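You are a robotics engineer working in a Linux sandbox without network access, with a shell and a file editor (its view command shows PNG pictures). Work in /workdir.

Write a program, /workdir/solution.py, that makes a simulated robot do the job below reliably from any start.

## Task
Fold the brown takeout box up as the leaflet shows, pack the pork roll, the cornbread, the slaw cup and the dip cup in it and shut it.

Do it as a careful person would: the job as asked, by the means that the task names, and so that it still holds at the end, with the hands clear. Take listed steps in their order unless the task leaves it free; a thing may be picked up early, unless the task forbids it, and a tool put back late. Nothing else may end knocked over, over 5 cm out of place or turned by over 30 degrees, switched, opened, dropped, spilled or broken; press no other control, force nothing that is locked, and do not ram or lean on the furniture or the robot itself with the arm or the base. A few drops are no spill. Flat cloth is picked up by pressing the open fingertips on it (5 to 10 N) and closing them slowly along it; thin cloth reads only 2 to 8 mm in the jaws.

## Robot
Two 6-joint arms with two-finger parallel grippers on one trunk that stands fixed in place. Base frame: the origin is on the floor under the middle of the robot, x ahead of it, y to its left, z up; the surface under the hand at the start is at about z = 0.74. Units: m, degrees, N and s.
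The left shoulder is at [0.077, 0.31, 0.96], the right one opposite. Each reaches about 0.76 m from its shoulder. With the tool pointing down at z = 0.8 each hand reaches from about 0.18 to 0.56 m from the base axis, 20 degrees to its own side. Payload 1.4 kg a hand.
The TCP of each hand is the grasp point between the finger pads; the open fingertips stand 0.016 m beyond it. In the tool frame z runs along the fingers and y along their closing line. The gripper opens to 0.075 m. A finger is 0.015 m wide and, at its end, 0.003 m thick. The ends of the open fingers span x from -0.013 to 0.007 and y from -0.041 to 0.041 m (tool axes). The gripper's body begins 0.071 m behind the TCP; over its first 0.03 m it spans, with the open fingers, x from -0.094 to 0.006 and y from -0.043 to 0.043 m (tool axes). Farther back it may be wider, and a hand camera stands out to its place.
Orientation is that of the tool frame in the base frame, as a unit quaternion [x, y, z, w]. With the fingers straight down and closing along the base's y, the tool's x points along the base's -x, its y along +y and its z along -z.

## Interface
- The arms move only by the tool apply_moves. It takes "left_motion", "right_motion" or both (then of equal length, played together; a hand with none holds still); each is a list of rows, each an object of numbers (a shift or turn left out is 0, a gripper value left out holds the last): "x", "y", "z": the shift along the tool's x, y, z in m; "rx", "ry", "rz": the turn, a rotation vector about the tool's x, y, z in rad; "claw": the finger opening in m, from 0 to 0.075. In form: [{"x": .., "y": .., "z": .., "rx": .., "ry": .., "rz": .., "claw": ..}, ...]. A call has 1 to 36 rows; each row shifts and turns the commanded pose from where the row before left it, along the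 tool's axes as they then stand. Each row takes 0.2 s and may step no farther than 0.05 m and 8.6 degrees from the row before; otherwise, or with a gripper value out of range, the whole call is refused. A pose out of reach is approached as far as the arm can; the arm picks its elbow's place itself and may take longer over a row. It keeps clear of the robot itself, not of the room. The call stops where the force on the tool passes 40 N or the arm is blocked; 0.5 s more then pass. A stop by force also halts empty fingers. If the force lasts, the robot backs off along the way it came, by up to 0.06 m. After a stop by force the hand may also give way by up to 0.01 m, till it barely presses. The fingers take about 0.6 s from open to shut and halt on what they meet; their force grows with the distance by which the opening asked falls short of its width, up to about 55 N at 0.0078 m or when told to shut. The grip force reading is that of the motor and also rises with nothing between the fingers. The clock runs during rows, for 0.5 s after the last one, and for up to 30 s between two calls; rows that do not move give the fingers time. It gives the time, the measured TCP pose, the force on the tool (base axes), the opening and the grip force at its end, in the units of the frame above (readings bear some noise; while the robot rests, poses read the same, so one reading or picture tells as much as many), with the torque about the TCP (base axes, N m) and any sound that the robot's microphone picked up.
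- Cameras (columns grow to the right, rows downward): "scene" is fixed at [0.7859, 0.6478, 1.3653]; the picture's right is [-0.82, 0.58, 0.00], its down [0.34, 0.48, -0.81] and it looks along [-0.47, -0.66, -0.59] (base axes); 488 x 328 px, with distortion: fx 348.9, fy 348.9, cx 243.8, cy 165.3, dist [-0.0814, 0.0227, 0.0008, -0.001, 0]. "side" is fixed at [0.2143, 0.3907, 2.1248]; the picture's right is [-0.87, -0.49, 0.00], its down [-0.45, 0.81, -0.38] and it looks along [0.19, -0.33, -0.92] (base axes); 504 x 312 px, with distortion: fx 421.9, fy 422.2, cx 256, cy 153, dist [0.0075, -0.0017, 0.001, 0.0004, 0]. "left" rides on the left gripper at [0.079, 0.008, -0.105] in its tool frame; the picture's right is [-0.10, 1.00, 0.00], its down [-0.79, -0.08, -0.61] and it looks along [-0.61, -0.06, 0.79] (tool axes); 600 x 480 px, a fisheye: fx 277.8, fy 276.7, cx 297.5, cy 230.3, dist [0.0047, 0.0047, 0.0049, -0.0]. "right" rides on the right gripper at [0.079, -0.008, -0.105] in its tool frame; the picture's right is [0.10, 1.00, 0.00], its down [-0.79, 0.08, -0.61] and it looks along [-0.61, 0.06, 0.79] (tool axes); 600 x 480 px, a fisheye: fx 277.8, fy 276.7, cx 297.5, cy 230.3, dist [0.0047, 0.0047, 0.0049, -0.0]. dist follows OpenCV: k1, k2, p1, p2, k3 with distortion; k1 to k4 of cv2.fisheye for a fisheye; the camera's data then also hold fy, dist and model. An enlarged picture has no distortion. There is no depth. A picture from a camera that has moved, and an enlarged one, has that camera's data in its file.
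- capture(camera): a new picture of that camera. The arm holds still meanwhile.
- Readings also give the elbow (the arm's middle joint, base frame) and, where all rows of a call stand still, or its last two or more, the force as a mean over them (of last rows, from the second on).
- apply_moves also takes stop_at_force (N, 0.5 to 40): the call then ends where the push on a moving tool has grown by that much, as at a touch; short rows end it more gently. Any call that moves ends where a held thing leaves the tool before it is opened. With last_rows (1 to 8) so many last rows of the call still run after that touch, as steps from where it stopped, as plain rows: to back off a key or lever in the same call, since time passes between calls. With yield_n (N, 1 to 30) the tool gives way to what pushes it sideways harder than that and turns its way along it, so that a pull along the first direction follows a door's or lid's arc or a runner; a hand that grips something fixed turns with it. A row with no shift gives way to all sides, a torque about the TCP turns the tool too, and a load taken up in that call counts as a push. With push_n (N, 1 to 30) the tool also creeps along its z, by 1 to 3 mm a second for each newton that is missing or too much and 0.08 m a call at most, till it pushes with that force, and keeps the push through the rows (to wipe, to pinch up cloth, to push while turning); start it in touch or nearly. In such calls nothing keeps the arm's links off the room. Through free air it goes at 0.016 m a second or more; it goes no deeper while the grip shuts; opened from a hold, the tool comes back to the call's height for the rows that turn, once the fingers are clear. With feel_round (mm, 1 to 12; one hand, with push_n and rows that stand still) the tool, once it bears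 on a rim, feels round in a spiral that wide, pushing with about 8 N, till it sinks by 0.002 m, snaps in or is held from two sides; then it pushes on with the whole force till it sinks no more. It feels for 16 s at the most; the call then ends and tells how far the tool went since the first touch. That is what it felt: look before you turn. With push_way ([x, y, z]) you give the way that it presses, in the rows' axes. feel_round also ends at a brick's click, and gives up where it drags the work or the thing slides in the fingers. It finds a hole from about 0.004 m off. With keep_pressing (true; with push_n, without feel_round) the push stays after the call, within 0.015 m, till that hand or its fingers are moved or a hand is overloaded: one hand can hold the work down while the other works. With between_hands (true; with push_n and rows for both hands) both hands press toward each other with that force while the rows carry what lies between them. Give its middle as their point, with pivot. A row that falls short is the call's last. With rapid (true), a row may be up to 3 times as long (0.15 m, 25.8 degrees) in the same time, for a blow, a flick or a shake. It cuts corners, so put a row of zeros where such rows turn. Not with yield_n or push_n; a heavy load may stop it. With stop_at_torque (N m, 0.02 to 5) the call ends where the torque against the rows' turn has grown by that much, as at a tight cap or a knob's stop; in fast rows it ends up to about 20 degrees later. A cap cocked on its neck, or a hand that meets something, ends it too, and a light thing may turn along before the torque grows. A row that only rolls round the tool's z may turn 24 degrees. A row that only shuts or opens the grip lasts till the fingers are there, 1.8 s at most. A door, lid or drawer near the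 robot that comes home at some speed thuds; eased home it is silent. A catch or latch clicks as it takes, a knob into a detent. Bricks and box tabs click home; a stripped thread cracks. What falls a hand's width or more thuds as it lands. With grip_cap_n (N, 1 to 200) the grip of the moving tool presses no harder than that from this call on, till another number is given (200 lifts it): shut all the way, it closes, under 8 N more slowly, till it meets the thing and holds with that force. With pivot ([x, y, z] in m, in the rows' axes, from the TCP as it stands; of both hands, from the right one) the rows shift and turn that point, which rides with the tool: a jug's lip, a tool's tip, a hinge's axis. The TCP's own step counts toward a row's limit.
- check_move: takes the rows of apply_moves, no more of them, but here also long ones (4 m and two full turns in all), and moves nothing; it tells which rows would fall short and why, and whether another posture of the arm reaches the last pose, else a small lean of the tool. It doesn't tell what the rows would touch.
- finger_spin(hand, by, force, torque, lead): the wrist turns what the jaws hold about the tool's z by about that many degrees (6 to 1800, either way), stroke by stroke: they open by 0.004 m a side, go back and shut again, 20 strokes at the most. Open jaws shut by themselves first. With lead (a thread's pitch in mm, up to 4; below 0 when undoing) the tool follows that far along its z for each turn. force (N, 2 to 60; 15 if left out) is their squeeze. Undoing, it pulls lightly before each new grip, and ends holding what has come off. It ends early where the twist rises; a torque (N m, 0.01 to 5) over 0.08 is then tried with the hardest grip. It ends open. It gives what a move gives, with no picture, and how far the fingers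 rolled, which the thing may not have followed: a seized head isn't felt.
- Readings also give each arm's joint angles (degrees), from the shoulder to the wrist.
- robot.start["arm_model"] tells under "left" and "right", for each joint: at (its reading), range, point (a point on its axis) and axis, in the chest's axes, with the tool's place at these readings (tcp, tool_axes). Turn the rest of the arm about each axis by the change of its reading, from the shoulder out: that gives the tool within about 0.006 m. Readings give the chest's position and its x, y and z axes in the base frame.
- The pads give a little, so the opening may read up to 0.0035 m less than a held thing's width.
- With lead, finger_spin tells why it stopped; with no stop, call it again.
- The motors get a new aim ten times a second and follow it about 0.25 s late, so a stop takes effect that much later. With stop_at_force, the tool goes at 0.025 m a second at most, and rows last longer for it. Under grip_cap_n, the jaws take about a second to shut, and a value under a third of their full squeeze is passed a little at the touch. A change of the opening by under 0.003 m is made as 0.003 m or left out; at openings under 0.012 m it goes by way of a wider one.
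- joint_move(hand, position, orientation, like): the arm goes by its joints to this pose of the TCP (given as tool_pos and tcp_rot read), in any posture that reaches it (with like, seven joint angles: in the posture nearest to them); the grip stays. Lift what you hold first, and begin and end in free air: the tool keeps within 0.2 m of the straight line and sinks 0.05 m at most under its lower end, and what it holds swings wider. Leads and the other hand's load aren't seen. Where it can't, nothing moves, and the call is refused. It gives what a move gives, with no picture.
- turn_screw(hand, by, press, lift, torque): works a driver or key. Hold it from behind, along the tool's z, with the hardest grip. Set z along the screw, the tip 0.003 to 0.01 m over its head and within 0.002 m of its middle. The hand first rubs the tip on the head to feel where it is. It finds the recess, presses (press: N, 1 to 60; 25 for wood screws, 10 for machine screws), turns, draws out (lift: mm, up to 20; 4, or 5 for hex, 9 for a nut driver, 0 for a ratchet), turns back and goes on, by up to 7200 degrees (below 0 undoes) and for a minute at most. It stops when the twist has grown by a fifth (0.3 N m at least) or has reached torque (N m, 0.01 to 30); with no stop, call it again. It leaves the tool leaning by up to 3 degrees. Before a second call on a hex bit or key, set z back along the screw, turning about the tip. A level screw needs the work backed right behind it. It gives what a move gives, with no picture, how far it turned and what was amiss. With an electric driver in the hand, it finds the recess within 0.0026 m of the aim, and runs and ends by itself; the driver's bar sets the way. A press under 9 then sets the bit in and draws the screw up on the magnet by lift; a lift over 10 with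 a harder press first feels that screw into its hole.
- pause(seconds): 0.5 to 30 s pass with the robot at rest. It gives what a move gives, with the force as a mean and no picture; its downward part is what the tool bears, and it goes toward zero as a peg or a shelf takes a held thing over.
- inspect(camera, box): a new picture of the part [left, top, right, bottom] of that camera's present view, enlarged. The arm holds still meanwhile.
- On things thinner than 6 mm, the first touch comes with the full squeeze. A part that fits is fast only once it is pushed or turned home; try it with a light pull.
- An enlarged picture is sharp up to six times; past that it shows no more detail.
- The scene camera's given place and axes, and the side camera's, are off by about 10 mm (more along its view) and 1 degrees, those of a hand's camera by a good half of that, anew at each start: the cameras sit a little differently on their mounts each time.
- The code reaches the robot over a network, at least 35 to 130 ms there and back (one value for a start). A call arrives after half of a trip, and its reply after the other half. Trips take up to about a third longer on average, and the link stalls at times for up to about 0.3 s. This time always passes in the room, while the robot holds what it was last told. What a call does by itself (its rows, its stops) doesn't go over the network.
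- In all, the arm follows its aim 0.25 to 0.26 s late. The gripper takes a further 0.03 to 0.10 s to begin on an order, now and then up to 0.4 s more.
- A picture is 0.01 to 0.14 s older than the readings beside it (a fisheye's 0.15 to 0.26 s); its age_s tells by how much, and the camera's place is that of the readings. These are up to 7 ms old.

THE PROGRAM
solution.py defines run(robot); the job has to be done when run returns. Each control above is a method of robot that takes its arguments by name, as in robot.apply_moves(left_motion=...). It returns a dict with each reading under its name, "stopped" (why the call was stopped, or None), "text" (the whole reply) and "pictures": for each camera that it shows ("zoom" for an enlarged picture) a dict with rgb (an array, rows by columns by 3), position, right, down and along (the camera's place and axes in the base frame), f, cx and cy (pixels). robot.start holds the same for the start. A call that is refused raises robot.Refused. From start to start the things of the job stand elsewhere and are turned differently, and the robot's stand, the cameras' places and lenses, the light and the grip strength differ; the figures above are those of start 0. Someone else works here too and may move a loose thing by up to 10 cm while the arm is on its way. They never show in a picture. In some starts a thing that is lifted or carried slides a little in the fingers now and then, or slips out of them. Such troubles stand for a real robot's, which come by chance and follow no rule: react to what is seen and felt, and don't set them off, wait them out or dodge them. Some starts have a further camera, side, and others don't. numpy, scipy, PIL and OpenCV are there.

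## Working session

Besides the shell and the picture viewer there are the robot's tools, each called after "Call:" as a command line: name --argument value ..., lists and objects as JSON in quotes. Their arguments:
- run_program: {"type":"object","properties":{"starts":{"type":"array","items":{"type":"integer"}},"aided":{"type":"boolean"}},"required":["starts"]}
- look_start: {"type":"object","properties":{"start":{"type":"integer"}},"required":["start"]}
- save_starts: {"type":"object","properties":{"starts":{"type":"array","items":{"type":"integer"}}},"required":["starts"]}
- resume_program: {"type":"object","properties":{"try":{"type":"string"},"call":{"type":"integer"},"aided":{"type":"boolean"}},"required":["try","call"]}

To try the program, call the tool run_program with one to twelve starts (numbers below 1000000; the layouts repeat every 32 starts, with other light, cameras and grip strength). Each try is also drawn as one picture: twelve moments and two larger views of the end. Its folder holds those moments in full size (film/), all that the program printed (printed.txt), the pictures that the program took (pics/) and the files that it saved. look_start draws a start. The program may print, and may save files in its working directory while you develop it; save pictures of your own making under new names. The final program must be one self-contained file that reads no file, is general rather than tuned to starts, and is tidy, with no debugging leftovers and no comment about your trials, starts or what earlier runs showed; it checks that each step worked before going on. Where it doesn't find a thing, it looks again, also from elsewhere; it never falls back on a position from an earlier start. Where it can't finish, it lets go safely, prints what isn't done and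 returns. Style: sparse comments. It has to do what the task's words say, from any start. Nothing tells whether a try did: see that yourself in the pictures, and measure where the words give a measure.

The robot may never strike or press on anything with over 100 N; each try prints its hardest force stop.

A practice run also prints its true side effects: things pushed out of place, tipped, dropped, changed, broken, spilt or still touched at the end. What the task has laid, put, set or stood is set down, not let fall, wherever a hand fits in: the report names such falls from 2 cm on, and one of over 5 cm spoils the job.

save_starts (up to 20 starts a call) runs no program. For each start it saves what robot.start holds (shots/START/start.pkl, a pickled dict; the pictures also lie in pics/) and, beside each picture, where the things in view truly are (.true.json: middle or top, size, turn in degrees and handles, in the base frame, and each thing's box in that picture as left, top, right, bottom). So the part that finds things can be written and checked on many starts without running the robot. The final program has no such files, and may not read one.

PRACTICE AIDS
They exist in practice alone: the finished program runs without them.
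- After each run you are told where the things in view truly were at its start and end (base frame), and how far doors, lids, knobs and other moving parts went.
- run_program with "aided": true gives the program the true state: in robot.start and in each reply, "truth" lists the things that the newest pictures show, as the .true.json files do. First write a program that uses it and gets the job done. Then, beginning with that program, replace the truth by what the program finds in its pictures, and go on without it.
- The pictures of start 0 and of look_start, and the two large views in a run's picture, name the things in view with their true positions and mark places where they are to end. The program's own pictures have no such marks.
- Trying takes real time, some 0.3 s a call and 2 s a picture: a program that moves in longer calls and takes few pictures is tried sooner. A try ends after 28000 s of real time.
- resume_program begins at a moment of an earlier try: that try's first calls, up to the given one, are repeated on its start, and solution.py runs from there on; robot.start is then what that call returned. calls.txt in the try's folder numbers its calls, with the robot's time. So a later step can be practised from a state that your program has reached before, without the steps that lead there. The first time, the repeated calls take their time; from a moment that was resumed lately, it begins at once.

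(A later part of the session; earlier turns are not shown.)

```bash
cd /workdir && cat src/h_job.py && cat src/d_arm.py
```

```text
LID_STEPS = 'far wing', 'near wing', 'flap', 'back'
STAGES = WALLS + EARS, ('top',), ('pack',), LID_STEPS, ('shut',)
GOOD, TRIES, TROUBLES = 0.55, 6, 16


def alike(a, b):
    return (norm(a[..., :2] - b[:2]) < 0.035) & (np.abs(wrap(a[..., 2] - b[2])) < 10)


class Job(Hands):
    def __init__(self, robot):
        super().__init__(robot)
        self.tries, self.shunned = dict.fromkeys(STEPS, 0), {step: [] for step in STEPS}
        self.stage, self.troubles, self.clicks, self.locked = 0, 0, 0, False

    def done(self, step):
        angles = self.box.angles
        if step == 'pack':
            return not self.foods
        if step == 'shut':
            return angles['back'] > 80 and angles['back'] + angles['lid'] > 172
        if step == 'top':
            return self.locked and (self.clicks >= 2 or self.tries[step] >= 3)
        if step in WALLS and eared(self.box, step) and not all(map(self.done, EARS)):
            return True
        return angles[step] >= STEPS[step].enough - 1.5 * max(0, self.tries[step] - 1)

    def left(self):
        now = [step for stage in STAGES[self.stage:self.stage + 1] for step in stage if not self.done(step)]
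        return now + [step for stage in STAGES[self.stage + 1:] for step in stage]

    def merit(self, step, box, but=()):
        """How well the hands could do the step with the box there."""
        if step == 'pack':
            return 1.5 - site(step, box, box.pose[None], self.leaflet, self.table, [])[0][0]
        if step == 'shut':
            return plan_shut(self.arms, box, self.things(but, box)).merit
        nipping = 1
        if flat(box, step):
            nipping, box = plan_bite(self.arms, box, step, self.things(but, box)).merit + 0.15, box.bent({step: STEPS[step].nip + 4})
        return nipping if nipping < 0.3 else min(nipping, max([plan.merit for plan in self.pair_plans(box, step, but)[0]], default=-1))

    def in_the_way(self, slabs, room=ROOMY):
        return [name for name, food in self.foods.items() if slab_gap(*food.balls(), slabs) < room]

    def sweeps_over(self, step, box, goal):
        return claim(step, goal) + [slab for share in (0.2, 0.4, 0.6, 0.8) for slab in between(box, goal, share).shape() if norm(goal.c - box.c) > 0.01]

    def suits(self, step, least):
        """Whether the step can be done with the box where it is."""
        gap = site(step, self.box, self.box.pose[None], self.leaflet, self.table, [])[1][0]
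        shunned = any(alike(self.box.pose, pose) for pose in self.shunned[step])
        return gap > 0 and not shunned and not self.in_the_way(claim(step, self.box), 0.012) and self.merit(step, self.box) > least

    def choose(self, steps):
        """Where the box should stand for the first step, and all the room that it will need till it is packed."""
        step, best = steps[0], (-np.inf, 0)
        poses, boxes, costs = itinerary(steps, self.box, self.leaflet, self.table, list(self.foods.values()))
        cost = costs[0] + 3 * np.any([alike(poses, pose) for pose in self.shunned[step]], 0)
        for _ in range(8):
            k = np.argmin(cost)
            goal = self.box.moved(poses[k])
            best = max(best, (self.merit(step, goal, self.in_the_way(self.sweeps_over(step, self.box, goal))), k))
            log('  try', step, poses[k] * [1000, 1000, 1], 'cost %.2f merit %.2f' % (cost[k], best[0]))  #D
            if best[0] > GOOD + 0.05:
                break
            cost[alike(poses, poses[k])] += 2
        if best[0] < 0.25:
            raise Failed(f'there is no place for the step "{step}"')
        k, last, claimed = best[1], self.box, []
        for step, box, cost in list(zip(steps, boxes, costs))[:steps.index('pack') + 1 if 'pack' in steps else 0]:
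            k = np.argmin(cost) if claimed and cost[k] > cost.min() + MOVE else k
            claimed.append(self.sweeps_over(step, box.moved(last.pose), box.moved(poses[k])))
            last = box.moved(poses[k])
        return self.box.moved(poses[best[1]]), claimed

    def shelve(self, name, claimed):
        """Moves a food to a free place within easy reach: if possible, one that the box won't need later either."""
        for count in range(len(claimed), 0, -1):
            goals = shelves(self.foods[name], self.box.shape() + sum(claimed[:count], []), self.things([name]), self.table)
            if goals and plan_carry(self.arms, self.foods[name], goals, self.box, self.things([name])).arm:
                self.carry(name, goals)
                return
        raise Failed(f'there is no room for the {name}')

    def move_box(self, goal):
        """Takes the box to the goal, or as far toward it as one hand can."""
        things = self.things(self.packed)
        for least, share in ((0.45, 1), (0.45, 0.6), (0.3, 1), (0.3, 0.6), (0.2, 0.35)):
            stop = between(self.box, goal, share)
            merit, arm, how = plan_haul(self.arms, self.box, stop, things)
            log(' haul %.2f' % merit, arm and arm.name, share, self.box.pose * [1000, 1000, 1], goal.pose * [1000, 1000, 1])  #D
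            if merit > least:
                self.haul(how)
                return self.look(spread=0.03)
            if not self.locked and norm(stop.c - self.box.c) > 0.01:
                stop.set(*stop.c[:2], self.box.yaw)
                merit, arm, how = plan_drag(self.arms, self.box, stop, self.table, things)
                log(' drag %.2f' % merit, arm and arm.name)  #D
                if merit > least:
                    self.drag(arm, *how, stop)
                    return self.look(spread=0.04)
        raise Failed('the hands can\'t move the box')

    def arrange(self, step):
        """Clears foods away and moves the box till the step can be done."""
        for least in (GOOD, GOOD, 0.45, 0.45, 0.35, 0.3, 0.25):
            if self.suits(step, least):
                return
            goal, claimed = self.choose(self.left())
            for name in self.in_the_way(claimed[0]) if claimed else ():
                self.shelve(name, claimed)
            if norm(goal.c - self.box.c) < 0.006 and abs(wrap(goal.yaw - self.box.yaw)) < 2:
                return
            self.move_box(goal)

    def places(self, name):
        """Where the food goes in the box: the pork roll along the back, the rest in a row before it."""
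        taken = {other: x for other, (x, *_) in self.packed.items()}
        if name == 'pork roll':
            spots = [(0, 0.053)]
        elif name == 'dip cup':
            spots = [((taken['cornbread'] + taken['slaw cup']) / 2, -0.034)]
        else:
            spots = [(x, -0.034) for x in (-0.057, 0.057) if x * taken.get('cornbread', 0) <= 0]
        return [Food(name, *self.box.w(x, y, 0)[:2], self.box.yaw, TABLE + CARD) for x, y in spots]

    def pack(self):
        for name in [name for name in Food.KINDS if name in self.foods]:
            if plan_carry(self.arms, self.foods[name], self.places(name), self.box, self.things([name])).merit < 0.3:
                self.shelve(name, [[]])
            arm = self.carry(name, self.places(name))
            self.find_packed(name, [arm])

    def find_packed(self, name, hands=None):
        """Looks for the food in the box; tells whether it is there."""
        found = self.spot(name, self.shots(self.box.w(PANELS['base'][3]), hands), self.box.c, 0.1, TABLE + CARD)
        if found and (np.abs(self.box.b(found.c)[:2]) < 0.075).all():
            self.packed[name] = *self.box.b(found.c)[:2], found.yaw - self.box.yaw
            del self.foods[name]
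            log('   packed', name, vec(*self.packed[name]) * [1000, 1000, 1])  #D
        elif hands:
            raise Failed(f'the {name} is not to be seen in the box')
        return name in self.packed

    def do(self, step):
        if step in PANELS and flat(self.box, step):
            self.lift(step)
        if step == 'top':
            self.clicks += self.lock_front()
            self.locked = self.box.angles['front'] > 80
        else:
            {'pack': self.pack, 'back': self.lift_lid, 'shut': self.shut}.get(step, lambda: self.fold(step))()

    def free_hands(self):
        """Takes the load off both hands and draws them back from whatever they touch."""
        for arm in self.arms:
            arm.bias, arm.burden = np.zeros(6), ZERO
            arm.take_stock()
        for arm in sorted(self.arms, key=lambda a: -a.pos[2]):
            if arm.pos[2] < TABLE + 0.06 or room(arm, arm.q, self.box, self.things(), (), arm.width) < 0.025:
                try:
                    withdraw(arm, min(WIDE, arm.width + 0.02) if arm.width > 0.0015 else None, 4)
                except Failed:
                    continue

    def recover(self, step):
        """Finds out how the box and the foods stand after some trouble."""
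        self.free_hands()
        self.look(lineage(step)[::-1] if step in EARS else {'top': CHAIN[:2], 'shut': ['back', 'lid'], 'pack': []}.get(step, [step]), 0.04)
        shots = self.foods and self.shots(np.concatenate([food.c + hor(vec(0, 90, 180, 270)) * 0.1 for food in self.foods.values()]))
        for name, food in list(self.foods.items()):
            found = self.spot(name, shots, food.c, 0.015)
            if found:
                self.foods[name] = found
            elif not (self.locked and self.find_packed(name)):
                self.find_foods([name], food.c, 0.16)

    def attempt(self, step):
        self.focus = vec(0, 0.2 if step in LID_STEPS else 0, 0.02)
        if self.tries[step] >= TRIES or self.troubles >= TROUBLES:
            raise Failed(f'the step "{step}" does not succeed')
        if self.tries[step] >= 2 + (step in WALLS):
            self.shunned[step].append(self.box.pose)
        try:
            self.arrange(step)
            self.tries[step] += 1
            self.do(step)
        except Failed as reason:
            print(f'Trouble at the step "{step}": {reason}')
            self.troubles += 1
            self.recover(step)

    def work(self):
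        while self.stage < len(STAGES):
            step = next((step for step in STAGES[self.stage] if not self.done(step)), None)
            if step:
                checkpoint(self, step)  #D
                self.attempt(step)
            else:
                self.stage += 1


def run(robot):
    job = Job(robot)
    try:
        job.survey()
        job.work()
    except (Failed, robot.Refused) as reason:
        print(f'Stopped: {reason}. Not done: {", ".join(job.left())}.')
        job.free_hands()


# Joint offsets, the shoulder's shift and turn, the camera's shift and turn, the fingertip's shift, and the joints' sag.
CAL_SIGMA = np.r_[1, 1.5, 2, 4, 3, 3, [0.012] * 3, [0.008] * 3, 0.008, 0.008, 0.012, [0.02] * 3, 0.002, 0.001, 0.002, 1.5, 1.5, 3, 3]
FRICTION = vec(0.28, 0.62, 0.46, 0.35, 0.35, 0.43)
SHORTFALL = re.compile(r'(left|right) hand out of reach.*?\(row (\d+):.*?short by ([\d.]+) m')
SOUNDS = re.compile(r'heard: (.*)')


class Arm:
    """Poses are the fingertip's place and the tool's axes: raw as read, cmd as commanded, goal as truly wanted."""

    def __init__(self, robot, name):
        self.robot, self.name, self.other = robot, name, None
        self.cal, self.bias, self.going = np.zeros(len(CAL_SIGMA)), np.zeros(6), np.zeros(6)
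        self.shift = self.burden = ZERO
        self.read(robot.start)
        self.cmd = self.goal = self.raw
        self.claw, self.adrift, self.moving, self.watched, self.clicks = WIDE, False, False, None, 0
        p, R = told_pose(robot.start['pictures'][name])
        self.mount = self.raw[1].T @ (p - self.raw[0]), self.raw[1].T @ R

    def read(self, reply):
        if self.name + '_tool_pos' in reply:
            R = Rot.from_quat(reply[self.name + '_tcp_rot']).as_matrix()
            self.raw = np.array(reply[self.name + '_tool_pos']) + R @ TIP, R
            self.width, self.squeeze = reply[self.name + '_gripper_width'], reply[self.name + '_finger_force']
            self.reply = reply

    def offsets(self, q, cal):
        """How far the joints truly stand from their readings."""
        pts, R = links(self.name, q)
        mass, out = pts[4] - R @ vec(0.04, 0, 0.13), hor(q[..., 0])
        levers = [((mass - p) * way).sum(-1) for p, way in zip(pts, (out, out, out, np.cross(UP, out)))]
        return cal[:6] + np.stack([0 * levers[0], *levers, 0 * levers[0]], -1) * np.r_[0, cal[21:25], 0] / 0.3

    def mounted(self, points, cal):
        s = shoulder(self.name)
        return (points - s) @ expm(cal[9:12]).T + s + cal[6:9] + self.shift

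    def pose(self, q, cal=None):
        cal = self.cal if cal is None else cal
        p, R = fk(self.name, q + self.offsets(q, cal))
        return self.mounted(p + R @ cal[18:21], cal), expm(cal[9:12]) @ R

    def body(self, q, width=0.0, shape=body):
        centres, radii = shape(self.name, q + self.offsets(q, self.cal), width)
        return np.float32(self.mounted(centres, self.cal)), radii

    def solve(self, tip, R):
        """Joint readings that put the fingertip there, and the degrees left to the nearest limit."""
        cal, B, s = self.cal, expm(self.cal[9:12]), shoulder(self.name)
        q, reach = ik(self.name, (tip - cal[6:9] - self.shift - s) @ B + s - B.T @ R @ cal[18:21], B.T @ R)
        q = q - self.offsets(q - cal[:6], cal)
        return q, np.minimum(slack(q), reach * 600)

    def joints(self, tip, R):
        return self.solve(tip, R)[0]

    def lens(self, cal):
        p, R = self.mount
        return p + R @ cal[12:15] - cal[18:21], R @ expm(cal[15:18])

    def camera(self, q, cal=None):
        cal = self.cal if cal is None else cal
        (p, R), (eye, axes) = self.pose(q, cal), self.lens(cal)
        return p + R @ eye, R @ axes

    def tip_pixel(self, picture, y, cal, back=0.0):
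        eye, axes = self.lens(cal)
        return project(picture, (vec(0.0055, y, -back) - eye) @ axes)

    @property
    def q(self):
        return ik(self.name, *self.raw)[0]

    @property
    def pos(self):
        return self.pose(self.q)[0]

    def target(self, tip, R, force=ZERO, torque=ZERO, going=0):
        """What to command so that the soft joints get there and push with this force."""
        q = self.joints(tip, R)
        twist = jacobian(self.name, q).T @ np.r_[force + self.burden, torque]
        return fk(self.name, q + self.bias + going * FRICTION + np.degrees(twist / GAINS))

    def bearable(self, tip, R, force):
        """The share of this force under which the tool still counts as following."""
        return min(1.0, 0.085 / max(norm(self.target(tip, R, force)[0] - self.target(tip, R)[0]), 1e-6))

    def targets(self, way):
        q, found = self.joints(*self.goal), []
        for point in way:
            q, before = self.joints(point.tip, point.R), q
            self.going = np.clip(self.going + wrap(q - before) / 0.25, -1, 1)
            found.append(self.target(*point[:4], self.going))
        self.goal = way[-1][:2]
        return [self.cmd] + found

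    def path(self, way, **options):
        play({self: way}, **options)

    def go(self, tip, R=None, **options):
        self.path([Point(tip, self.goal[1] if R is None else R)], **options)

    def grip(self, claw, cap):
        self.path([Point(*self.goal, claw=claw, rows=2)], grip_cap_n=cap)

    def check(self, within):
        if norm(self.pos - self.goal[0]) > within:
            raise Failed(f'something is in the way of the {self.name} hand')

    def settle(self, times=2):
        for _ in range(times):
            p, R = self.pose(self.q)
            if norm(self.goal[0] - p) < 0.0015 and norm(logm(self.goal[1] @ R.T)) < 0.015:
                break
            error = wrap(self.joints(*self.goal) - self.q)
            back = (error * self.going < 0) & (np.abs(error) > 0.1)
            self.bias = np.clip(self.bias + 0.9 * error * ~back, -2, 2)
            self.going = np.where(back, np.sign(error), self.going)
            self.go(*self.goal)

    def calm(self):
        """Waits till both arms are at rest, since their cameras' pictures come late."""
        for _ in range(4):
            if self.moving or self.other.moving:
                reply = self.robot.pause(seconds=0.5)
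                for arm in self, self.other:
                    before = arm.raw
                    arm.read(reply)
                    arm.moving = apart(before, arm.raw) > 0.003

    def take_stock(self):
        self.goal = self.pose(self.q)

    def resync(self):
        """In free air, makes the commanded pose known again after a call that ended early."""
        p, R = self.cmd = self.raw
        try:
            self.read(self.robot.joint_move(hand=self.name, position=list(p - R @ TIP), orientation=list(Rot.from_matrix(R).as_quat()),
                                            like=list(self.reply[self.name + '_joint angles'])))
            self.adrift = False
        except self.robot.Refused:
            pass
        self.take_stock()


Point = namedtuple('Point', 'tip R force torque claw rows', defaults=(ZERO, ZERO, None, 1))


def blend(a, b, share):
    return a[0] + (b[0] - a[0]) * share, a[1] @ expm(logm(a[1].T @ b[1]) * share)


def row(a, b):
    return np.r_[a[1].T @ (b[0] - a[0] - (b[1] - a[1]) @ TIP), logm(a[1].T @ b[1])]


def apart(a, b):
    return norm(row(a, b) * [1, 1, 1, 0.12, 0.12, 0.12])


def send(poses, claws, options):
    """Commands the poses row by row; tells why that was stopped, if it was."""
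    arms = list(poses)
    for first in range(0, len(claws[arms[0]]), 36):
        rows = range(first, min(first + 36, len(claws[arms[0]])))
        motions = {arm.name + '_motion': [dict(zip(('x', 'y', 'z', 'rx', 'ry', 'rz'), row(*poses[arm][i:i + 2]).tolist()), **claws[arm][i]) for i in rows]
                   for arm in arms}
        reply = arms[0].robot.apply_moves(**motions, **options)
        short = {name: (first + int(number), float(by)) for name, number, by in SHORTFALL.findall(reply['text'])}
        last = min([number for number, _ in short.values()] + [rows.stop])
        arms[0].clicks += ''.join(SOUNDS.findall(reply['text'])[:1]).count('click')
        for arm in arms[0], arms[0].other:
            arm.read(reply)
        for arm in arms:
            a, b = poses[arm][last - 1:last + 1]
            arm.cmd, arm.moving, arm.watched = arm.raw if reply['stopped'] else b, True, None
            if arm.name in short and not reply['stopped']:
                arm.cmd = blend(a, b, max(0, 1 - short[arm.name][1] / (norm(b[0] - a[0]) + 1e-6)))
            arm.adrift |= bool(reply['stopped']) or arm.name in short
        if reply['stopped'] or short:
            return reply['stopped']
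    return None


def play(ways, step=0.03, turn=7.5, slips=3, **options):
    """Takes one or both hands through their points at the same moments. It goes on so many times after card has slipped from the fingers."""
    arms = list(ways)
    targets = {arm: arm.targets(ways[arm]) for arm in arms}
    poses, claws = {arm: [arm.cmd] for arm in arms}, {arm: [] for arm in arms}
    for k in range(len(ways[arms[0]])):
        legs = [row(*targets[arm][k:k + 2]) for arm in arms]
        count = int(max(max(norm(leg[:3]) / step + 1, np.degrees(norm(leg[3:])) / turn + 1, ways[arm][k].rows) for leg, arm in zip(legs, arms)))
        for arm in arms:
            claw = ways[arm][k].claw
            arm.claw = arm.claw if claw is None else float(np.clip(claw, 0, WIDE))
            poses[arm] += [blend(*targets[arm][k:k + 2], (i + 1) / count) for i in range(count)]
            claws[arm] += [{} if claw is None else {'claw': arm.claw}] + [{}] * (count - 1)
    stopped = send(poses, claws, options)
    if stopped and slips and 'left the tool' in stopped:
        k = np.argmin([apart(arms[0].pose(arms[0].q), point) for point in ways[arms[0]]])
        play({arm: way[k:] for arm, way in ways.items()}, step, turn, slips - 1, **options)
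    elif stopped or max(apart(arm.cmd, poses[arm][-1]) for arm in arms) > 0.025:
        raise Failed(f'the {arms[0].name} arm was held up ({stopped or "out of reach"})')


def calibrate(arms, box, views, tips, pictures):
    """Fits each arm's errors, and the blank's pose, to the cameras' places over the blank and to the fingertips' pixels."""
    start, count = box.pose, len(CAL_SIGMA)

    def residuals(x):
        box.set(*(start + x[:3] * [0.02, 0.02, 3]))
        out = [x]
        for i, arm in enumerate(arms):
            cal, tip = x[3 + i * count:3 + (i + 1) * count] * CAL_SIGMA, -arm.mount[0] @ arm.mount[1]
            q, eyes, axes = (np.array(part) for part in zip(*views[arm]))
            p, R = arm.camera(q, cal)
            out += [(p + R @ tip - box.w(eyes + axes @ tip)).ravel() / 0.0008, logm(R @ np.swapaxes(box.R @ axes, 1, 2)).ravel() / 0.004]
            out += [(arm.tip_pixel(pictures[arm.name], y, cal) - uv) / 0.3 for y, *uv in tips[arm]]
        return np.concatenate(out)

    x = least_squares(residuals, np.zeros(3 + count * len(arms)), max_nfev=6).x
    x = least_squares(residuals, x, loss='soft_l1', f_scale=2, max_nfev=10).x
    for i, arm in enumerate(arms):
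        arm.cal = x[3 + i * count:3 + (i + 1) * count] * CAL_SIGMA
    return np.median(np.abs(residuals(x)[len(x):]))
```

```bash
cd /workdir && cat x_nip3.txt && cat dbg/dbg.py && cat src/f_cell.py
```

```text
def trial(job, arm, bite, cap, down, single):
    angle, top = bite.box.angles[bite.name], bite.top
    roll, share = (-2, 0.4) if angle < 7 else (min(2, -2 + angle / 8), 0)
    job.land(arm, bite, roll, share)
    reach = bite.length * cosd(angle); width = reach + bite.behind - 0.001
    st('press', bite, arm)
    arm.path([bite.point(roll, width, 0, 12, 0, share / 2, claw=reach + 0.002, rows=5)], grip_cap_n=5)
    st('close', bite, arm)
    width = arm.width
    bite.foot = bite.foot + 0.7 * bite.slip(arm, roll)
    down *= arm.bearable(*bite.point(top / 2, width)[:2], -UP * down)
    log('  down %.0f' % down)
    arm.path([bite.point(roll, width, 0, down, 1, share / 2, rows=2), bite.point(roll, width, 0, down, 1, share / 2, claw=reach - 0.002, rows=2)], grip_cap_n=cap)
    st('load', bite, arm)
    rolls = np.linspace(5, top, 7)
    way = [bite.point(r, width - 0.001 - r / 15000, 0, down, 1 - r / 20, 0, 0.2, claw=reach - 0.002 - 0.0035 * (1 - k % 2), rows=2) for k, r in enumerate(rolls)]
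    if single:
        arm.path(way, grip_cap_n=cap)
    else:
        for r, p in zip(rolls, way):
            before = arm.width
            arm.path([p], grip_cap_n=cap)
            st('r%d' % r, bite, arm)
            if arm.width < before - 0.004: break
        top = r
    st('top', bite, arm)
    job.let_go(arm, bite, top)

def EXTRA(job):
    k = int(abs(job.box.c[0] * 7000 + job.box.c[1] * 3000)) % 3
    for rnd in range(2):
        for name in ('far', 'top', 'near', 'near wing', 'far wing', 'flap'):
            if TAP.t > 260: return
            if job.box.angles[name] > 11: continue
            O, M = job.box.bent({name: 0}).hinge(name)
            if min(job.table.inside(O + M[:, 0] * 0.071), job.table.inside(O - M[:, 0] * 0.03)) < 0: continue
            merit, arm, bite = plan_bite(job.arms, job.box, name, job.things())
            if merit < 0.35: continue
            k += 1; v = 'EFG'[k % 3]
            log(' nip %.2f' % merit, name, arm.name, 'level %.1f' % (k % 3), 'top', bite.top, bite.stance[:, 2], bite.stance[:, 0], v)
            before = job.box.angles[name]
            try:
                trial(job, arm, bite, *{'E': (13, 22, False), 'F': (13, 22, True), 'G': (16, 25, False)}[v])
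            except Failed as e:
                log('FAILED', e); job.free_hands()
            job.box.angles[name] = max(job.box.angles[name], 10)
            job.look([name], hands=[arm])
            if name in TAP.now: job.box.angles[name] = TAP.now[name]
            log('RES', v, name, '%.0f %.0f' % (before, job.box.angles[name]))


import pickle, time, sys, traceback, resource
np.set_printoptions(suppress=True, linewidth=220, precision=1)
LOG = None
TAP = None
def log(*a):
    global LOG
    LOG = LOG or open('log.txt', 'w')
    print(re.sub(r' +', ' ', ' '.join(str(x) for x in a)).replace('[ ', '['), file=LOG, flush=True)
LONG = {'back wall': 'back', 'right back ear': 'near back ear', 'right side': 'near', 'left back ear': 'far back ear', 'lid': 'lid', 'left side': 'far', 'right lid wing': 'near wing', 'front wall': 'front',
        'left lid wing': 'far wing', 'right front ear': 'near front ear', 'wall top': 'top', 'inner wall': 'inner', 'left front ear': 'far front ear', 'lid flap': 'flap'}
def abbr(n): return ''.join(w[0] for w in n.split()) if ' ' in n else n
class Tap:
    def __init__(s, robot, n=0):
        s.r, s.start, s.Refused, s.n, s.t = robot, robot.start, robot.Refused, n, 0
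        s.now, s.known, s.off, s.last = {}, {}, None, robot.start
        s.take(robot.start, True)
        for p in s.start.get('pictures', {}).values(): p['call'] = 0
    def take(s, r, moved):
        if moved: s.now = {}
        for t in r.get('truth') or []:
            if t['name'] == 'brown takeout box': s.now['box'] = (*t['centre'][:2], t['yaw'], t['tilt'])
            elif 'now' in t: s.now[LONG[t['name'][18:]]] = t['now']
            elif t['name'] in Food.KINDS: s.now[t['name']] = (*t['centre'], t['yaw'], t['tilt'])
        s.known.update(s.now)
    def __getattr__(s, name):
        def call(**kw):
            try: r = getattr(s.r, name)(**kw)
            except s.Refused as e:
                log('REFUSED', name, e); raise
            s.n += 1; s.last = r; s.t = r.get('t', s.t)
            s.take(r, name not in ('capture', 'inspect'))
            for p in (r.get('pictures') or {}).values(): p['call'] = s.n
            if name not in ('capture', 'inspect'):
                x = ' | '.join(l for l in r['text'].split('\n') if not l.startswith(('t:', 'left_', 'right_', 'left joints', 'right joints', 'chest', 'stops so far', 'truth')))[:330]
                if r.get('stopped') or 'heard' in x or 'out of reach' in x or name == 'joint_move': log('  !!', s.n, name, x)
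            return r
        return call
def tstr(name=None):
    o = TAP.now; b = o.get('box')
    out = f"<{b[0]*1000:.0f} {b[1]*1000:.0f} {b[2] % 360:.0f}{' t%d' % b[3] if b[3] else ''}> " if b else ''
    keys = [k for k in NAMES if k in o and (k in name if isinstance(name, (list, tuple)) else k == name if name else abs(o[k]) > 1.6)]
    return out + ' '.join(f'{abbr(k)}={o[k]:.0f}' for k in keys)
def fstr(name):
    f = TAP.now.get(name)
    return '<%.0f %.0f %.0f %.0f t%.0f>' % (f[0] * 1000, f[1] * 1000, f[2] * 1000, f[3], f[4]) if f else '<?>'
def say(arm, t, tip, slid):
    names = CHAIN if t.name == 'inner' else ['back', 'lid'] if t.name == 'lid' else ['back', 'lid', 'flap'] if isinstance(t, Cage) else [t.name]
    rel = {'near': ['near front ear'], 'far': ['far front ear']}.get(t.name, [t.name.split()[0]] if 'ear' in t.name.split() else ['back', 'lid'] if 'wing' in t.name else [])
    log('    ', TAP.n, abbr(t.name), ' '.join('%.0f' % t.box.angles[n] for n in names), 'err', np.round((arm.pos - tip) @ t.box.R * 1000).astype(int), 'pin', np.round((slid @ t.box.R * 1000)[:2]).astype(int), tstr(list(names) + rel))
def st(tag, p, a):
    c, Q = a.pose(a.q); w = a.width; s = np.sign(Q[:, 1] @ p.M[:, 0]); d = Q[:, 1] * s * (w / 2 + 0.001)
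    O = p.box.bent({p.name: 0}).hinge(p.name)[0]; c = c + Q[:, 0] * p.corner
    f = lambda v: '(%.1f %.1f)' % tuple(((v - O) @ p.M * 1000)[::2])
    log('    ', TAP.n, tag, 'A', f(c - d), 'B', f(c + d), 'phi %.1f' % np.degrees(np.arcsin(unit(d)[2])), 'w %.1f' % (w * 1e3), 'sq', a.squeeze, tstr(CHAIN if p.name == 'top' else p.name))
class Pk(pickle.Pickler):
    def persistent_id(s, o):
        if isinstance(o, type) and globals().get(o.__name__) is o and o.__module__ == Box.__module__: return o.__name__
        if o is TAP and o is not None: return 'TAP'
class Un(pickle.Unpickler):
    def persistent_load(s, k): return globals()[k]
NOTES = None
def note(kind, **data):
    global NOTES
    NOTES = NOTES or open('notes.pkl', 'wb')
    if 'shots' in data: data['shots'] = [(*s.args, {k: v for k, v in s.lens.items() if k != 'rgb'}) for s in data['shots']]
    Pk(NOTES).dump(dict(data, kind=kind, call=TAP.n, truth=dict(TAP.now), known=dict(TAP.known), off=TAP.off)); NOTES.flush()
OVERRIDE = True
def true_pose():
    b = TAP.now.get('box')
    return None if b is None or TAP.off is None else vec(*b[:3]) + TAP.off
def judge(cell, seen):
    box, p = cell.box, true_pose()
    if p is None:
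        log('  LOOK', TAP.n, seen, box.pose * [1000, 1000, 1], ' '.join('%s=%.0f' % (abbr(k), v) for k, v in box.angles.items() if v)); return seen
    e = box.pose - p; e[2] = wrap(e[2])
    bad = norm(e[:2]) > 0.008 or abs(e[2]) > 2.5 or not seen
    wrong = [k for k in NAMES if k in TAP.now and abs(TAP.now[k] - box.angles[k]) > 8 and not (k in ('top', 'inner') and box.angles['front'] > 60)]
    log('  LOOK', TAP.n, seen, 'err', e * [1000, 1000, 1], ' '.join('%s=%.0f/%s' % (abbr(k), v, '%.0f' % TAP.now[k] if k in TAP.now else '?') for k, v in box.angles.items() if v or abs(TAP.now.get(k, 0)) > 2), 'WRONG' * bool(bad or wrong), wrong or '')
    if OVERRIDE:
        if bad: box.set(*p)
        box.angles.update({k: TAP.now[k] for k in wrong})
        return True
    return seen
def judge_food(cell, name, found, near, spread, floor):
    f = TAP.now.get(name)
    if TAP.off is None and 'box' in TAP.known:
        TAP.off = cell.box.pose - TAP.known['box'][:3]; TAP.off[2] = wrap(TAP.off[2]); log('  off', TAP.off * [1000, 1000, 1])
    if f is None:
        log('  FOOD', TAP.n, name, found and found.pose * [1000, 1000, 1], found and '%.2f %.0f' % found.fit); return found
    true = Food(name, *(vec(*f[:2]) + TAP.off[:2]), f[3], floor)
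    there = (np.abs(true.c - near)[:2] < spread).all()
    e = None
    if found:
        e = found.pose - true.pose; per = true.turns()[1]; e[2] = 0 if true.round else (e[2] + per / 2) % per - per / 2
    bad = there != bool(found) and (not found or norm(e[:2]) > 0.015) or found and (norm(e[:2]) > 0.015 or abs(e[2]) > 10)
    log('  FOOD', TAP.n, name, 'err', None if e is None else e * [1000, 1000, 1], found and '%.2f %.0f' % found.fit, 'WRONG' * bool(bad), '' if there else 'not there')
    return (true if there else None) if bad and OVERRIDE else found
class Halt(Exception): pass
HALT = lambda job, step: False
def checkpoint(job, step):
    log('== %s (try %d) call %d t %.0f cpu %.0f' % (step, job.tries[step] + 1, TAP.n, TAP.t, time.process_time()), job.box.pose * [1000, 1000, 1])
    with open('ck_%d.pkl' % TAP.n, 'wb') as f:
        pics = job.lenses; job.lenses = {k: dict(p, rgb=np.broadcast_to(np.uint8(0), p['rgb'].shape).shape) for k, p in pics.items()}
        Pk(f).dump((job, TAP.n, TAP.off, TAP.known, RANDOM.bit_generator.state)); job.lenses = pics
    if HALT(job, step): raise Halt()
def load_job(path):
    job, TAP.n, TAP.off, TAP.known, RANDOM.bit_generator.state = Un(open(path, 'rb')).load()
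    job.lenses = {k: dict(p, rgb=np.zeros(p['rgb'], np.uint8)) for k, p in job.lenses.items()}
    return job
RESUME = None
EXTRA = None
_print = print
def print(*a, **k):
    if 'file' not in k: log('PRINT', *a)
    _print(*a, **k)
def run(robot):
    global TAP
    TAP = Tap(robot)
    job = load_job(RESUME) if RESUME else Job(TAP)
    try:
        try:
            if not RESUME: job.survey()
            EXTRA(job) if EXTRA else job.work()
        except (Failed, robot.Refused) as reason:
            print(f'Stopped: {reason}. Not done: {", ".join(job.left())}.')
            job.free_hands()
    except Halt: pass
    except Exception: log(traceback.format_exc())
    log('END call', TAP.n, 't', TAP.t, 'cpu %.0f' % time.process_time(), 'mem', resource.getrusage(0).ru_maxrss // 1024, ' '.join('%s=%.0f' % (abbr(k), TAP.known[k]) for k in NAMES if k in TAP.known))


# How unsure the places of a fixed camera and of a hand's camera are, in metres and radians.
ROUGH, FINE = ((0.012, 0.02), (0.012, 0.07)), ((0.0005, 0.001), (0.002, 0.006))
REACHES = 0.04, 0.025, 0.015, 0.008, 0.004, 0.002


class Cell:
    """What is known of the things on the table, and the moves and pictures by which it is learnt."""

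    def __init__(self, robot):
        self.robot, self.lenses = robot, robot.start['pictures']
        self.arms = Arm(robot, 'right'), Arm(robot, 'left')
        self.arms[0].other, self.arms[1].other = self.arms[::-1]
        self.gains = {name: balance(picture) for name, picture in self.lenses.items()}
        self.fixed = {name: told_pose(picture) for name, picture in self.lenses.items() if name not in SIDE}
        self.box, self.leaflet, self.table = Box(0.4, 0, 180), None, None
        self.foods, self.packed, self.focus = {}, {}, vec(0, 0.05, 0.02)

    def contents(self, box):
        return [Food(name, *box.w(x, y, 0)[:2], box.yaw + turn, TABLE + CARD) for name, (x, y, turn) in self.packed.items()]

    def things(self, but=(), box=None):
        """The slabs that the arms must keep off; till all is surveyed, they are taken generously."""
        slabs = self.leaflet.slabs() if self.leaflet else []
        if not self.table:
            return [(middle, R, half + 0.025) for middle, R, half in slabs] + [(vec(0.5, 0, TABLE), np.eye(3), vec(1, 1, 0.045))]
        return slabs + [slab for food in [*self.foods.values(), *self.contents(box or self.box)] if food.name not in but for slab in food.slabs()]

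    def balls(self, arm):
        return cloud(arm, arm.q, ik(arm.name, *arm.cmd)[0], arm.claw)

    def way_to(self, arm, tip, R, claw=0.0, other=None):
        way = route(arm, arm.q, arm.joints(tip, R), self.box, self.things(), other or self.balls(arm.other), max(claw, arm.claw))
        return np.r_[[arm.q], way]

    def travel(self, arm, tip, R, claw=0.0, way=None):
        if arm.adrift:
            arm.resync()
        arm.shift, arm.bias, arm.burden = ZERO, np.zeros(6), ZERO
        arm.take_stock()
        way = self.way_to(arm, tip, R, claw) if way is None else way
        arm.path([Point(*pose, claw=claw) for pose in thin(arm, way)], step=0.048, turn=8.4, grip_cap_n=200)

    def rest(self, arm, target, others=()):
        other = [np.concatenate(part) for part in zip(bulk(*self.balls(arm.other)), *others)]
        q = plan_rest(arm, self.lenses[arm.name], target, self.box, self.things(), [eye for eye, _ in self.fixed.values()], other)
        self.travel(arm, *arm.pose(q), arm.claw)
        arm.watched = target

    def watch(self, arms=None, target=None):
        target = self.box.w(self.focus) if target is None else target
        for arm in arms or sorted(self.arms, key=lambda a: -a.pos[2]):
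            if arm.watched is None or norm(arm.watched - target) > 0.1:
                self.rest(arm, target)

    def make_way(self, arm, balls):
        if ball_gap(*self.balls(arm), *balls) < 0.06:
            self.rest(arm, self.box.w(self.focus), [bulk(*balls)])

    def clear_for(self, arm, poses):
        """Gets the other arm out of the way of this one's points."""
        q = np.array([arm.joints(*point[:2]) for point in poses])
        self.make_way(arm.other, cloud(arm, q, [loaded(arm.name, a, point[2]) for a, point in zip(q, poses)], WIDE))

    def shot(self, name, doubts=FINE, zoom=None, picture=None):
        """A new picture; of a fixed camera, the part that shows the given points."""
        self.arms[0].calm()
        arm = {arm.name: arm for arm in self.arms}.get(name)
        eye, R = arm.camera(arm.q) if arm else self.fixed[name]
        if zoom is not None and not arm:
            uv, size = project(self.lenses[name], (zoom - eye) @ R), np.array(self.lenses[name]['rgb'].shape[1::-1])
            part = np.r_[np.clip(uv.min(0) - 10, 0, size - 60), np.clip(uv.max(0) + 10, 60, size)]
            picture = self.robot.inspect(camera=name, box=part.astype(int).tolist())['pictures']['zoom']
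        picture = picture or self.robot.capture(camera=name)['pictures'][name]
        balls = [np.concatenate(part) for part in zip(*(a.body(a.q, a.width, screen) for a in self.arms))]
        return Shot(picture, (eye, R), doubts[bool(arm)], self.gains[name], balls, TRUNK)

    def shots(self, P, hands=None):
        return [self.shot(name, zoom=P) for name in [*self.fixed, *(arm.name for arm in hands or self.arms)]]

    def around(self, margin):
        return np.concatenate([self.box.rim() + way * margin for way in (UP, *hor(vec(0, 90, 180, 270)))])

    def find_things(self):
        """Finds the blank and the leaflet roughly, from other places if need be."""
        shots = [self.shot(name, ROUGH, picture=picture) for name, picture in self.lenses.items()]
        for y, turn in ((0.42, 20), (0.22, 0), (0.32, 45), (None, None)):
            box = find_blank(shots)
            self.leaflet = find_leaflet(shots) if box else None
            if self.leaflet:
                self.box = box
                return
            for arm in self.arms if y else ():
                self.travel(arm, vec(0.27, y * SIDE[arm.name], 1.0), rz(-turn * SIDE[arm.name]) @ frame(lean(0, 15), hor(180)), WIDE)
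            shots = [self.shot(name, ROUGH) for name in self.lenses]
        raise Failed('the blank and its leaflet are not to be seen')

    def fingertips(self, arm, pictures):
        """The pixels of the open fingers' tips on which several pictures agree."""
        tips = []
        for y in vec(-1, 1) * (arm.width / 2 + 0.0013):
            guess, lower = (arm.tip_pixel(pictures[0], y, arm.cal, back) for back in (0, 0.01))
            found = [find_fingertip(picture, self.gains[arm.name], guess, guess - lower) for picture in pictures]
            found = np.reshape([uv for uv in found if uv is not None], (-1, 2))
            log('   tips', arm.name, guess, (found - guess).T)  #D
            found = found[(norm(found - found[:, None]) < 1.5).sum(1) > max(1, len(found) / 2)]
            tips += [(y, *np.median(found, 0))] if len(found) else []
        return tips

    def calibrate(self):
        """Learns each arm's errors from its camera's views of the blank."""
        views, pictures, tips = ({arm: [] for arm in self.arms} for _ in range(3))
        for count in (8, 4, 4):
            for arm in [arm for arm in self.arms if len(views[arm]) < 6 or not tips[arm]]:
                tour = plan_views(arm, self.lenses[arm.name], self.box, self.things(), count)
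                self.make_way(arm.other, cloud(arm, tour, tour, WIDE))
                for q in tour:
                    self.travel(arm, *arm.pose(q), WIDE)
                    shot = self.shot(arm.name, ROUGH)
                    pictures[arm].append(shot.lens)
                    if refine(self.box, [shot], REACHES, ZERO)[0] >= 45:
                        views[arm].append((arm.q, self.box.b(shot.eye), self.box.R.T @ shot.R))
            if min(map(len, views.values())) >= 4:
                calibrate(self.arms, self.box, views, tips, self.lenses)
                tips = {arm: self.fingertips(arm, pictures[arm]) for arm in self.arms}
                note('views', views={a.name: views[a] for a in views}, tips={a.name: tips[a] for a in tips}, box=self.box.pose)  #D
                misfit = calibrate(self.arms, self.box, views, tips, self.lenses)
                log('   misfit %.2f' % misfit, [len(v) for v in views.values()], self.box.pose * [1000, 1000, 1], *[a.cal / CAL_SIGMA for a in self.arms])  #D
                if misfit < 2 and all(len(views[arm]) >= 6 and tips[arm] for arm in self.arms):
                    return
        raise Failed('the hands\' cameras have seen too little of the blank')

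    def survey(self):
        """Brings the cameras and the arms into one frame and finds all things in it."""
        self.find_things()
        self.calibrate()
        self.watch()
        for name in self.fixed:
            shot = self.shot(name, ROUGH, self.around(0.04))
            count = refine(self.box, [shot], REACHES, ZERO)[0]
            log('   fixed', name, count, (shot.eye - self.fixed[name][0]) * 1000, np.degrees(logm(shot.R @ self.fixed[name][1].T)))  #D
            self.fixed[name] = (shot.eye, shot.R) if count > 50 else None
        self.fixed = {name: pose for name, pose in self.fixed.items() if pose}
        shots = [self.shot(name) for name in [*self.fixed, *SIDE]]
        locate(self.leaflet, shots, (0.03, 0.03, 5), (0.02, 0.012, 0.008), 1000)
        table = find_table(shots[:len(self.fixed)] or shots, self.box)
        self.find_foods(Food.KINDS, self.box.w(0, -0.36, 0), 0.36)
        table.bear(np.concatenate([self.box.w(PANELS['base'][3]), [self.leaflet.c]] + [food.balls()[0] for food in self.foods.values()]))
        self.table = table

    def spot(self, name, shots, near, spread, floor=TABLE):
        """Looks for one food in the pictures."""
        others = [slab for food in [*self.foods.values(), *self.contents(self.box)] if food.name != name for slab in food.slabs()]
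        others += self.leaflet.slabs() + (self.box.shape() if name == 'pork roll' and floor == TABLE else [])
        found = find_food(name, [shot.without(others) for shot in shots], near, spread, self.box.slabs(), floor)
        note('food', name=name, shots=shots, near=near, spread=spread, others=others, floor=floor, found=found, box=self.box, leaflet=self.leaflet)  #D
        found = judge_food(self, name, found, near, spread, floor)  #D
        return found

    def find_foods(self, names, near, spread):
        """Finds the foods on the table round that place, else further off."""
        names = sorted(names, key=lambda name: name == 'pork roll')
        for shift, wider in ((ZERO, 0), (vec(0, 0.15, 0), 0.1), (vec(0.1, -0.15, 0), 0.2), (vec(-0.1, 0, 0), 0.3)):
            self.watch(target=near + shift)
            shots = self.shots(near + hor(np.arange(0, 360, 45)) * (spread + wider))
            for name in list(names):
                self.foods.pop(name, None)
                found = self.spot(name, shots, near, spread + wider)
                if found:
                    self.foods[name] = found
                    names.remove(name)
            if not names:
                return
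        raise Failed(f'the {names[0]} is not to be seen')

    def look(self, turned=(), spread=0.0, hands=None):
        """Fits the box to new pictures: its pose within the spread, and the hinges that may have turned far."""
        if not hands:
            self.watch()
        shots = [shot.without(self.things()) for shot in self.shots(self.around(spread + 0.02), hands)]
        note('look', shots=shots, box=self.box, turned=turned, spread=spread, things=self.things(), still=bool(hands))  #D
        seen = fit_box(self.box, shots, turned, spread) or fit_box(self.box, shots, turned, 0.13)
        seen = judge(self, seen)  #D
        if not seen:
            raise Failed('the box is not to be made out')

    def glance(self, arm):
        """Checks from close by that the box is where it was, and takes up the arm's small error."""
        shot = self.shot(arm.name).without(self.things())
        note('glance', shots=[shot], box=self.box, things=self.things(), arm=arm.name, tip=arm.pos)  #D
        tip, box = (arm.pos - shot.eye) @ shot.R, self.box.bent({})
        count = refine(box, [shot], (0.008, 0.004, 0.002), ZERO, {name: 2 for name in NAMES if box.angles[name]})[0]
        share, seen = outline_share(box, [shot])
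        log('   glance', arm.name, count, '%.2f' % share, seen, (shot.eye + shot.R @ tip - arm.pos) * 1000)  #D
        if seen > 40 and share < 0.3:
            raise Failed('the box has moved')
        if count > 30:
            arm.shift = arm.shift + capped(shot.eye + shot.R @ tip - arm.pos, 0.005)
```

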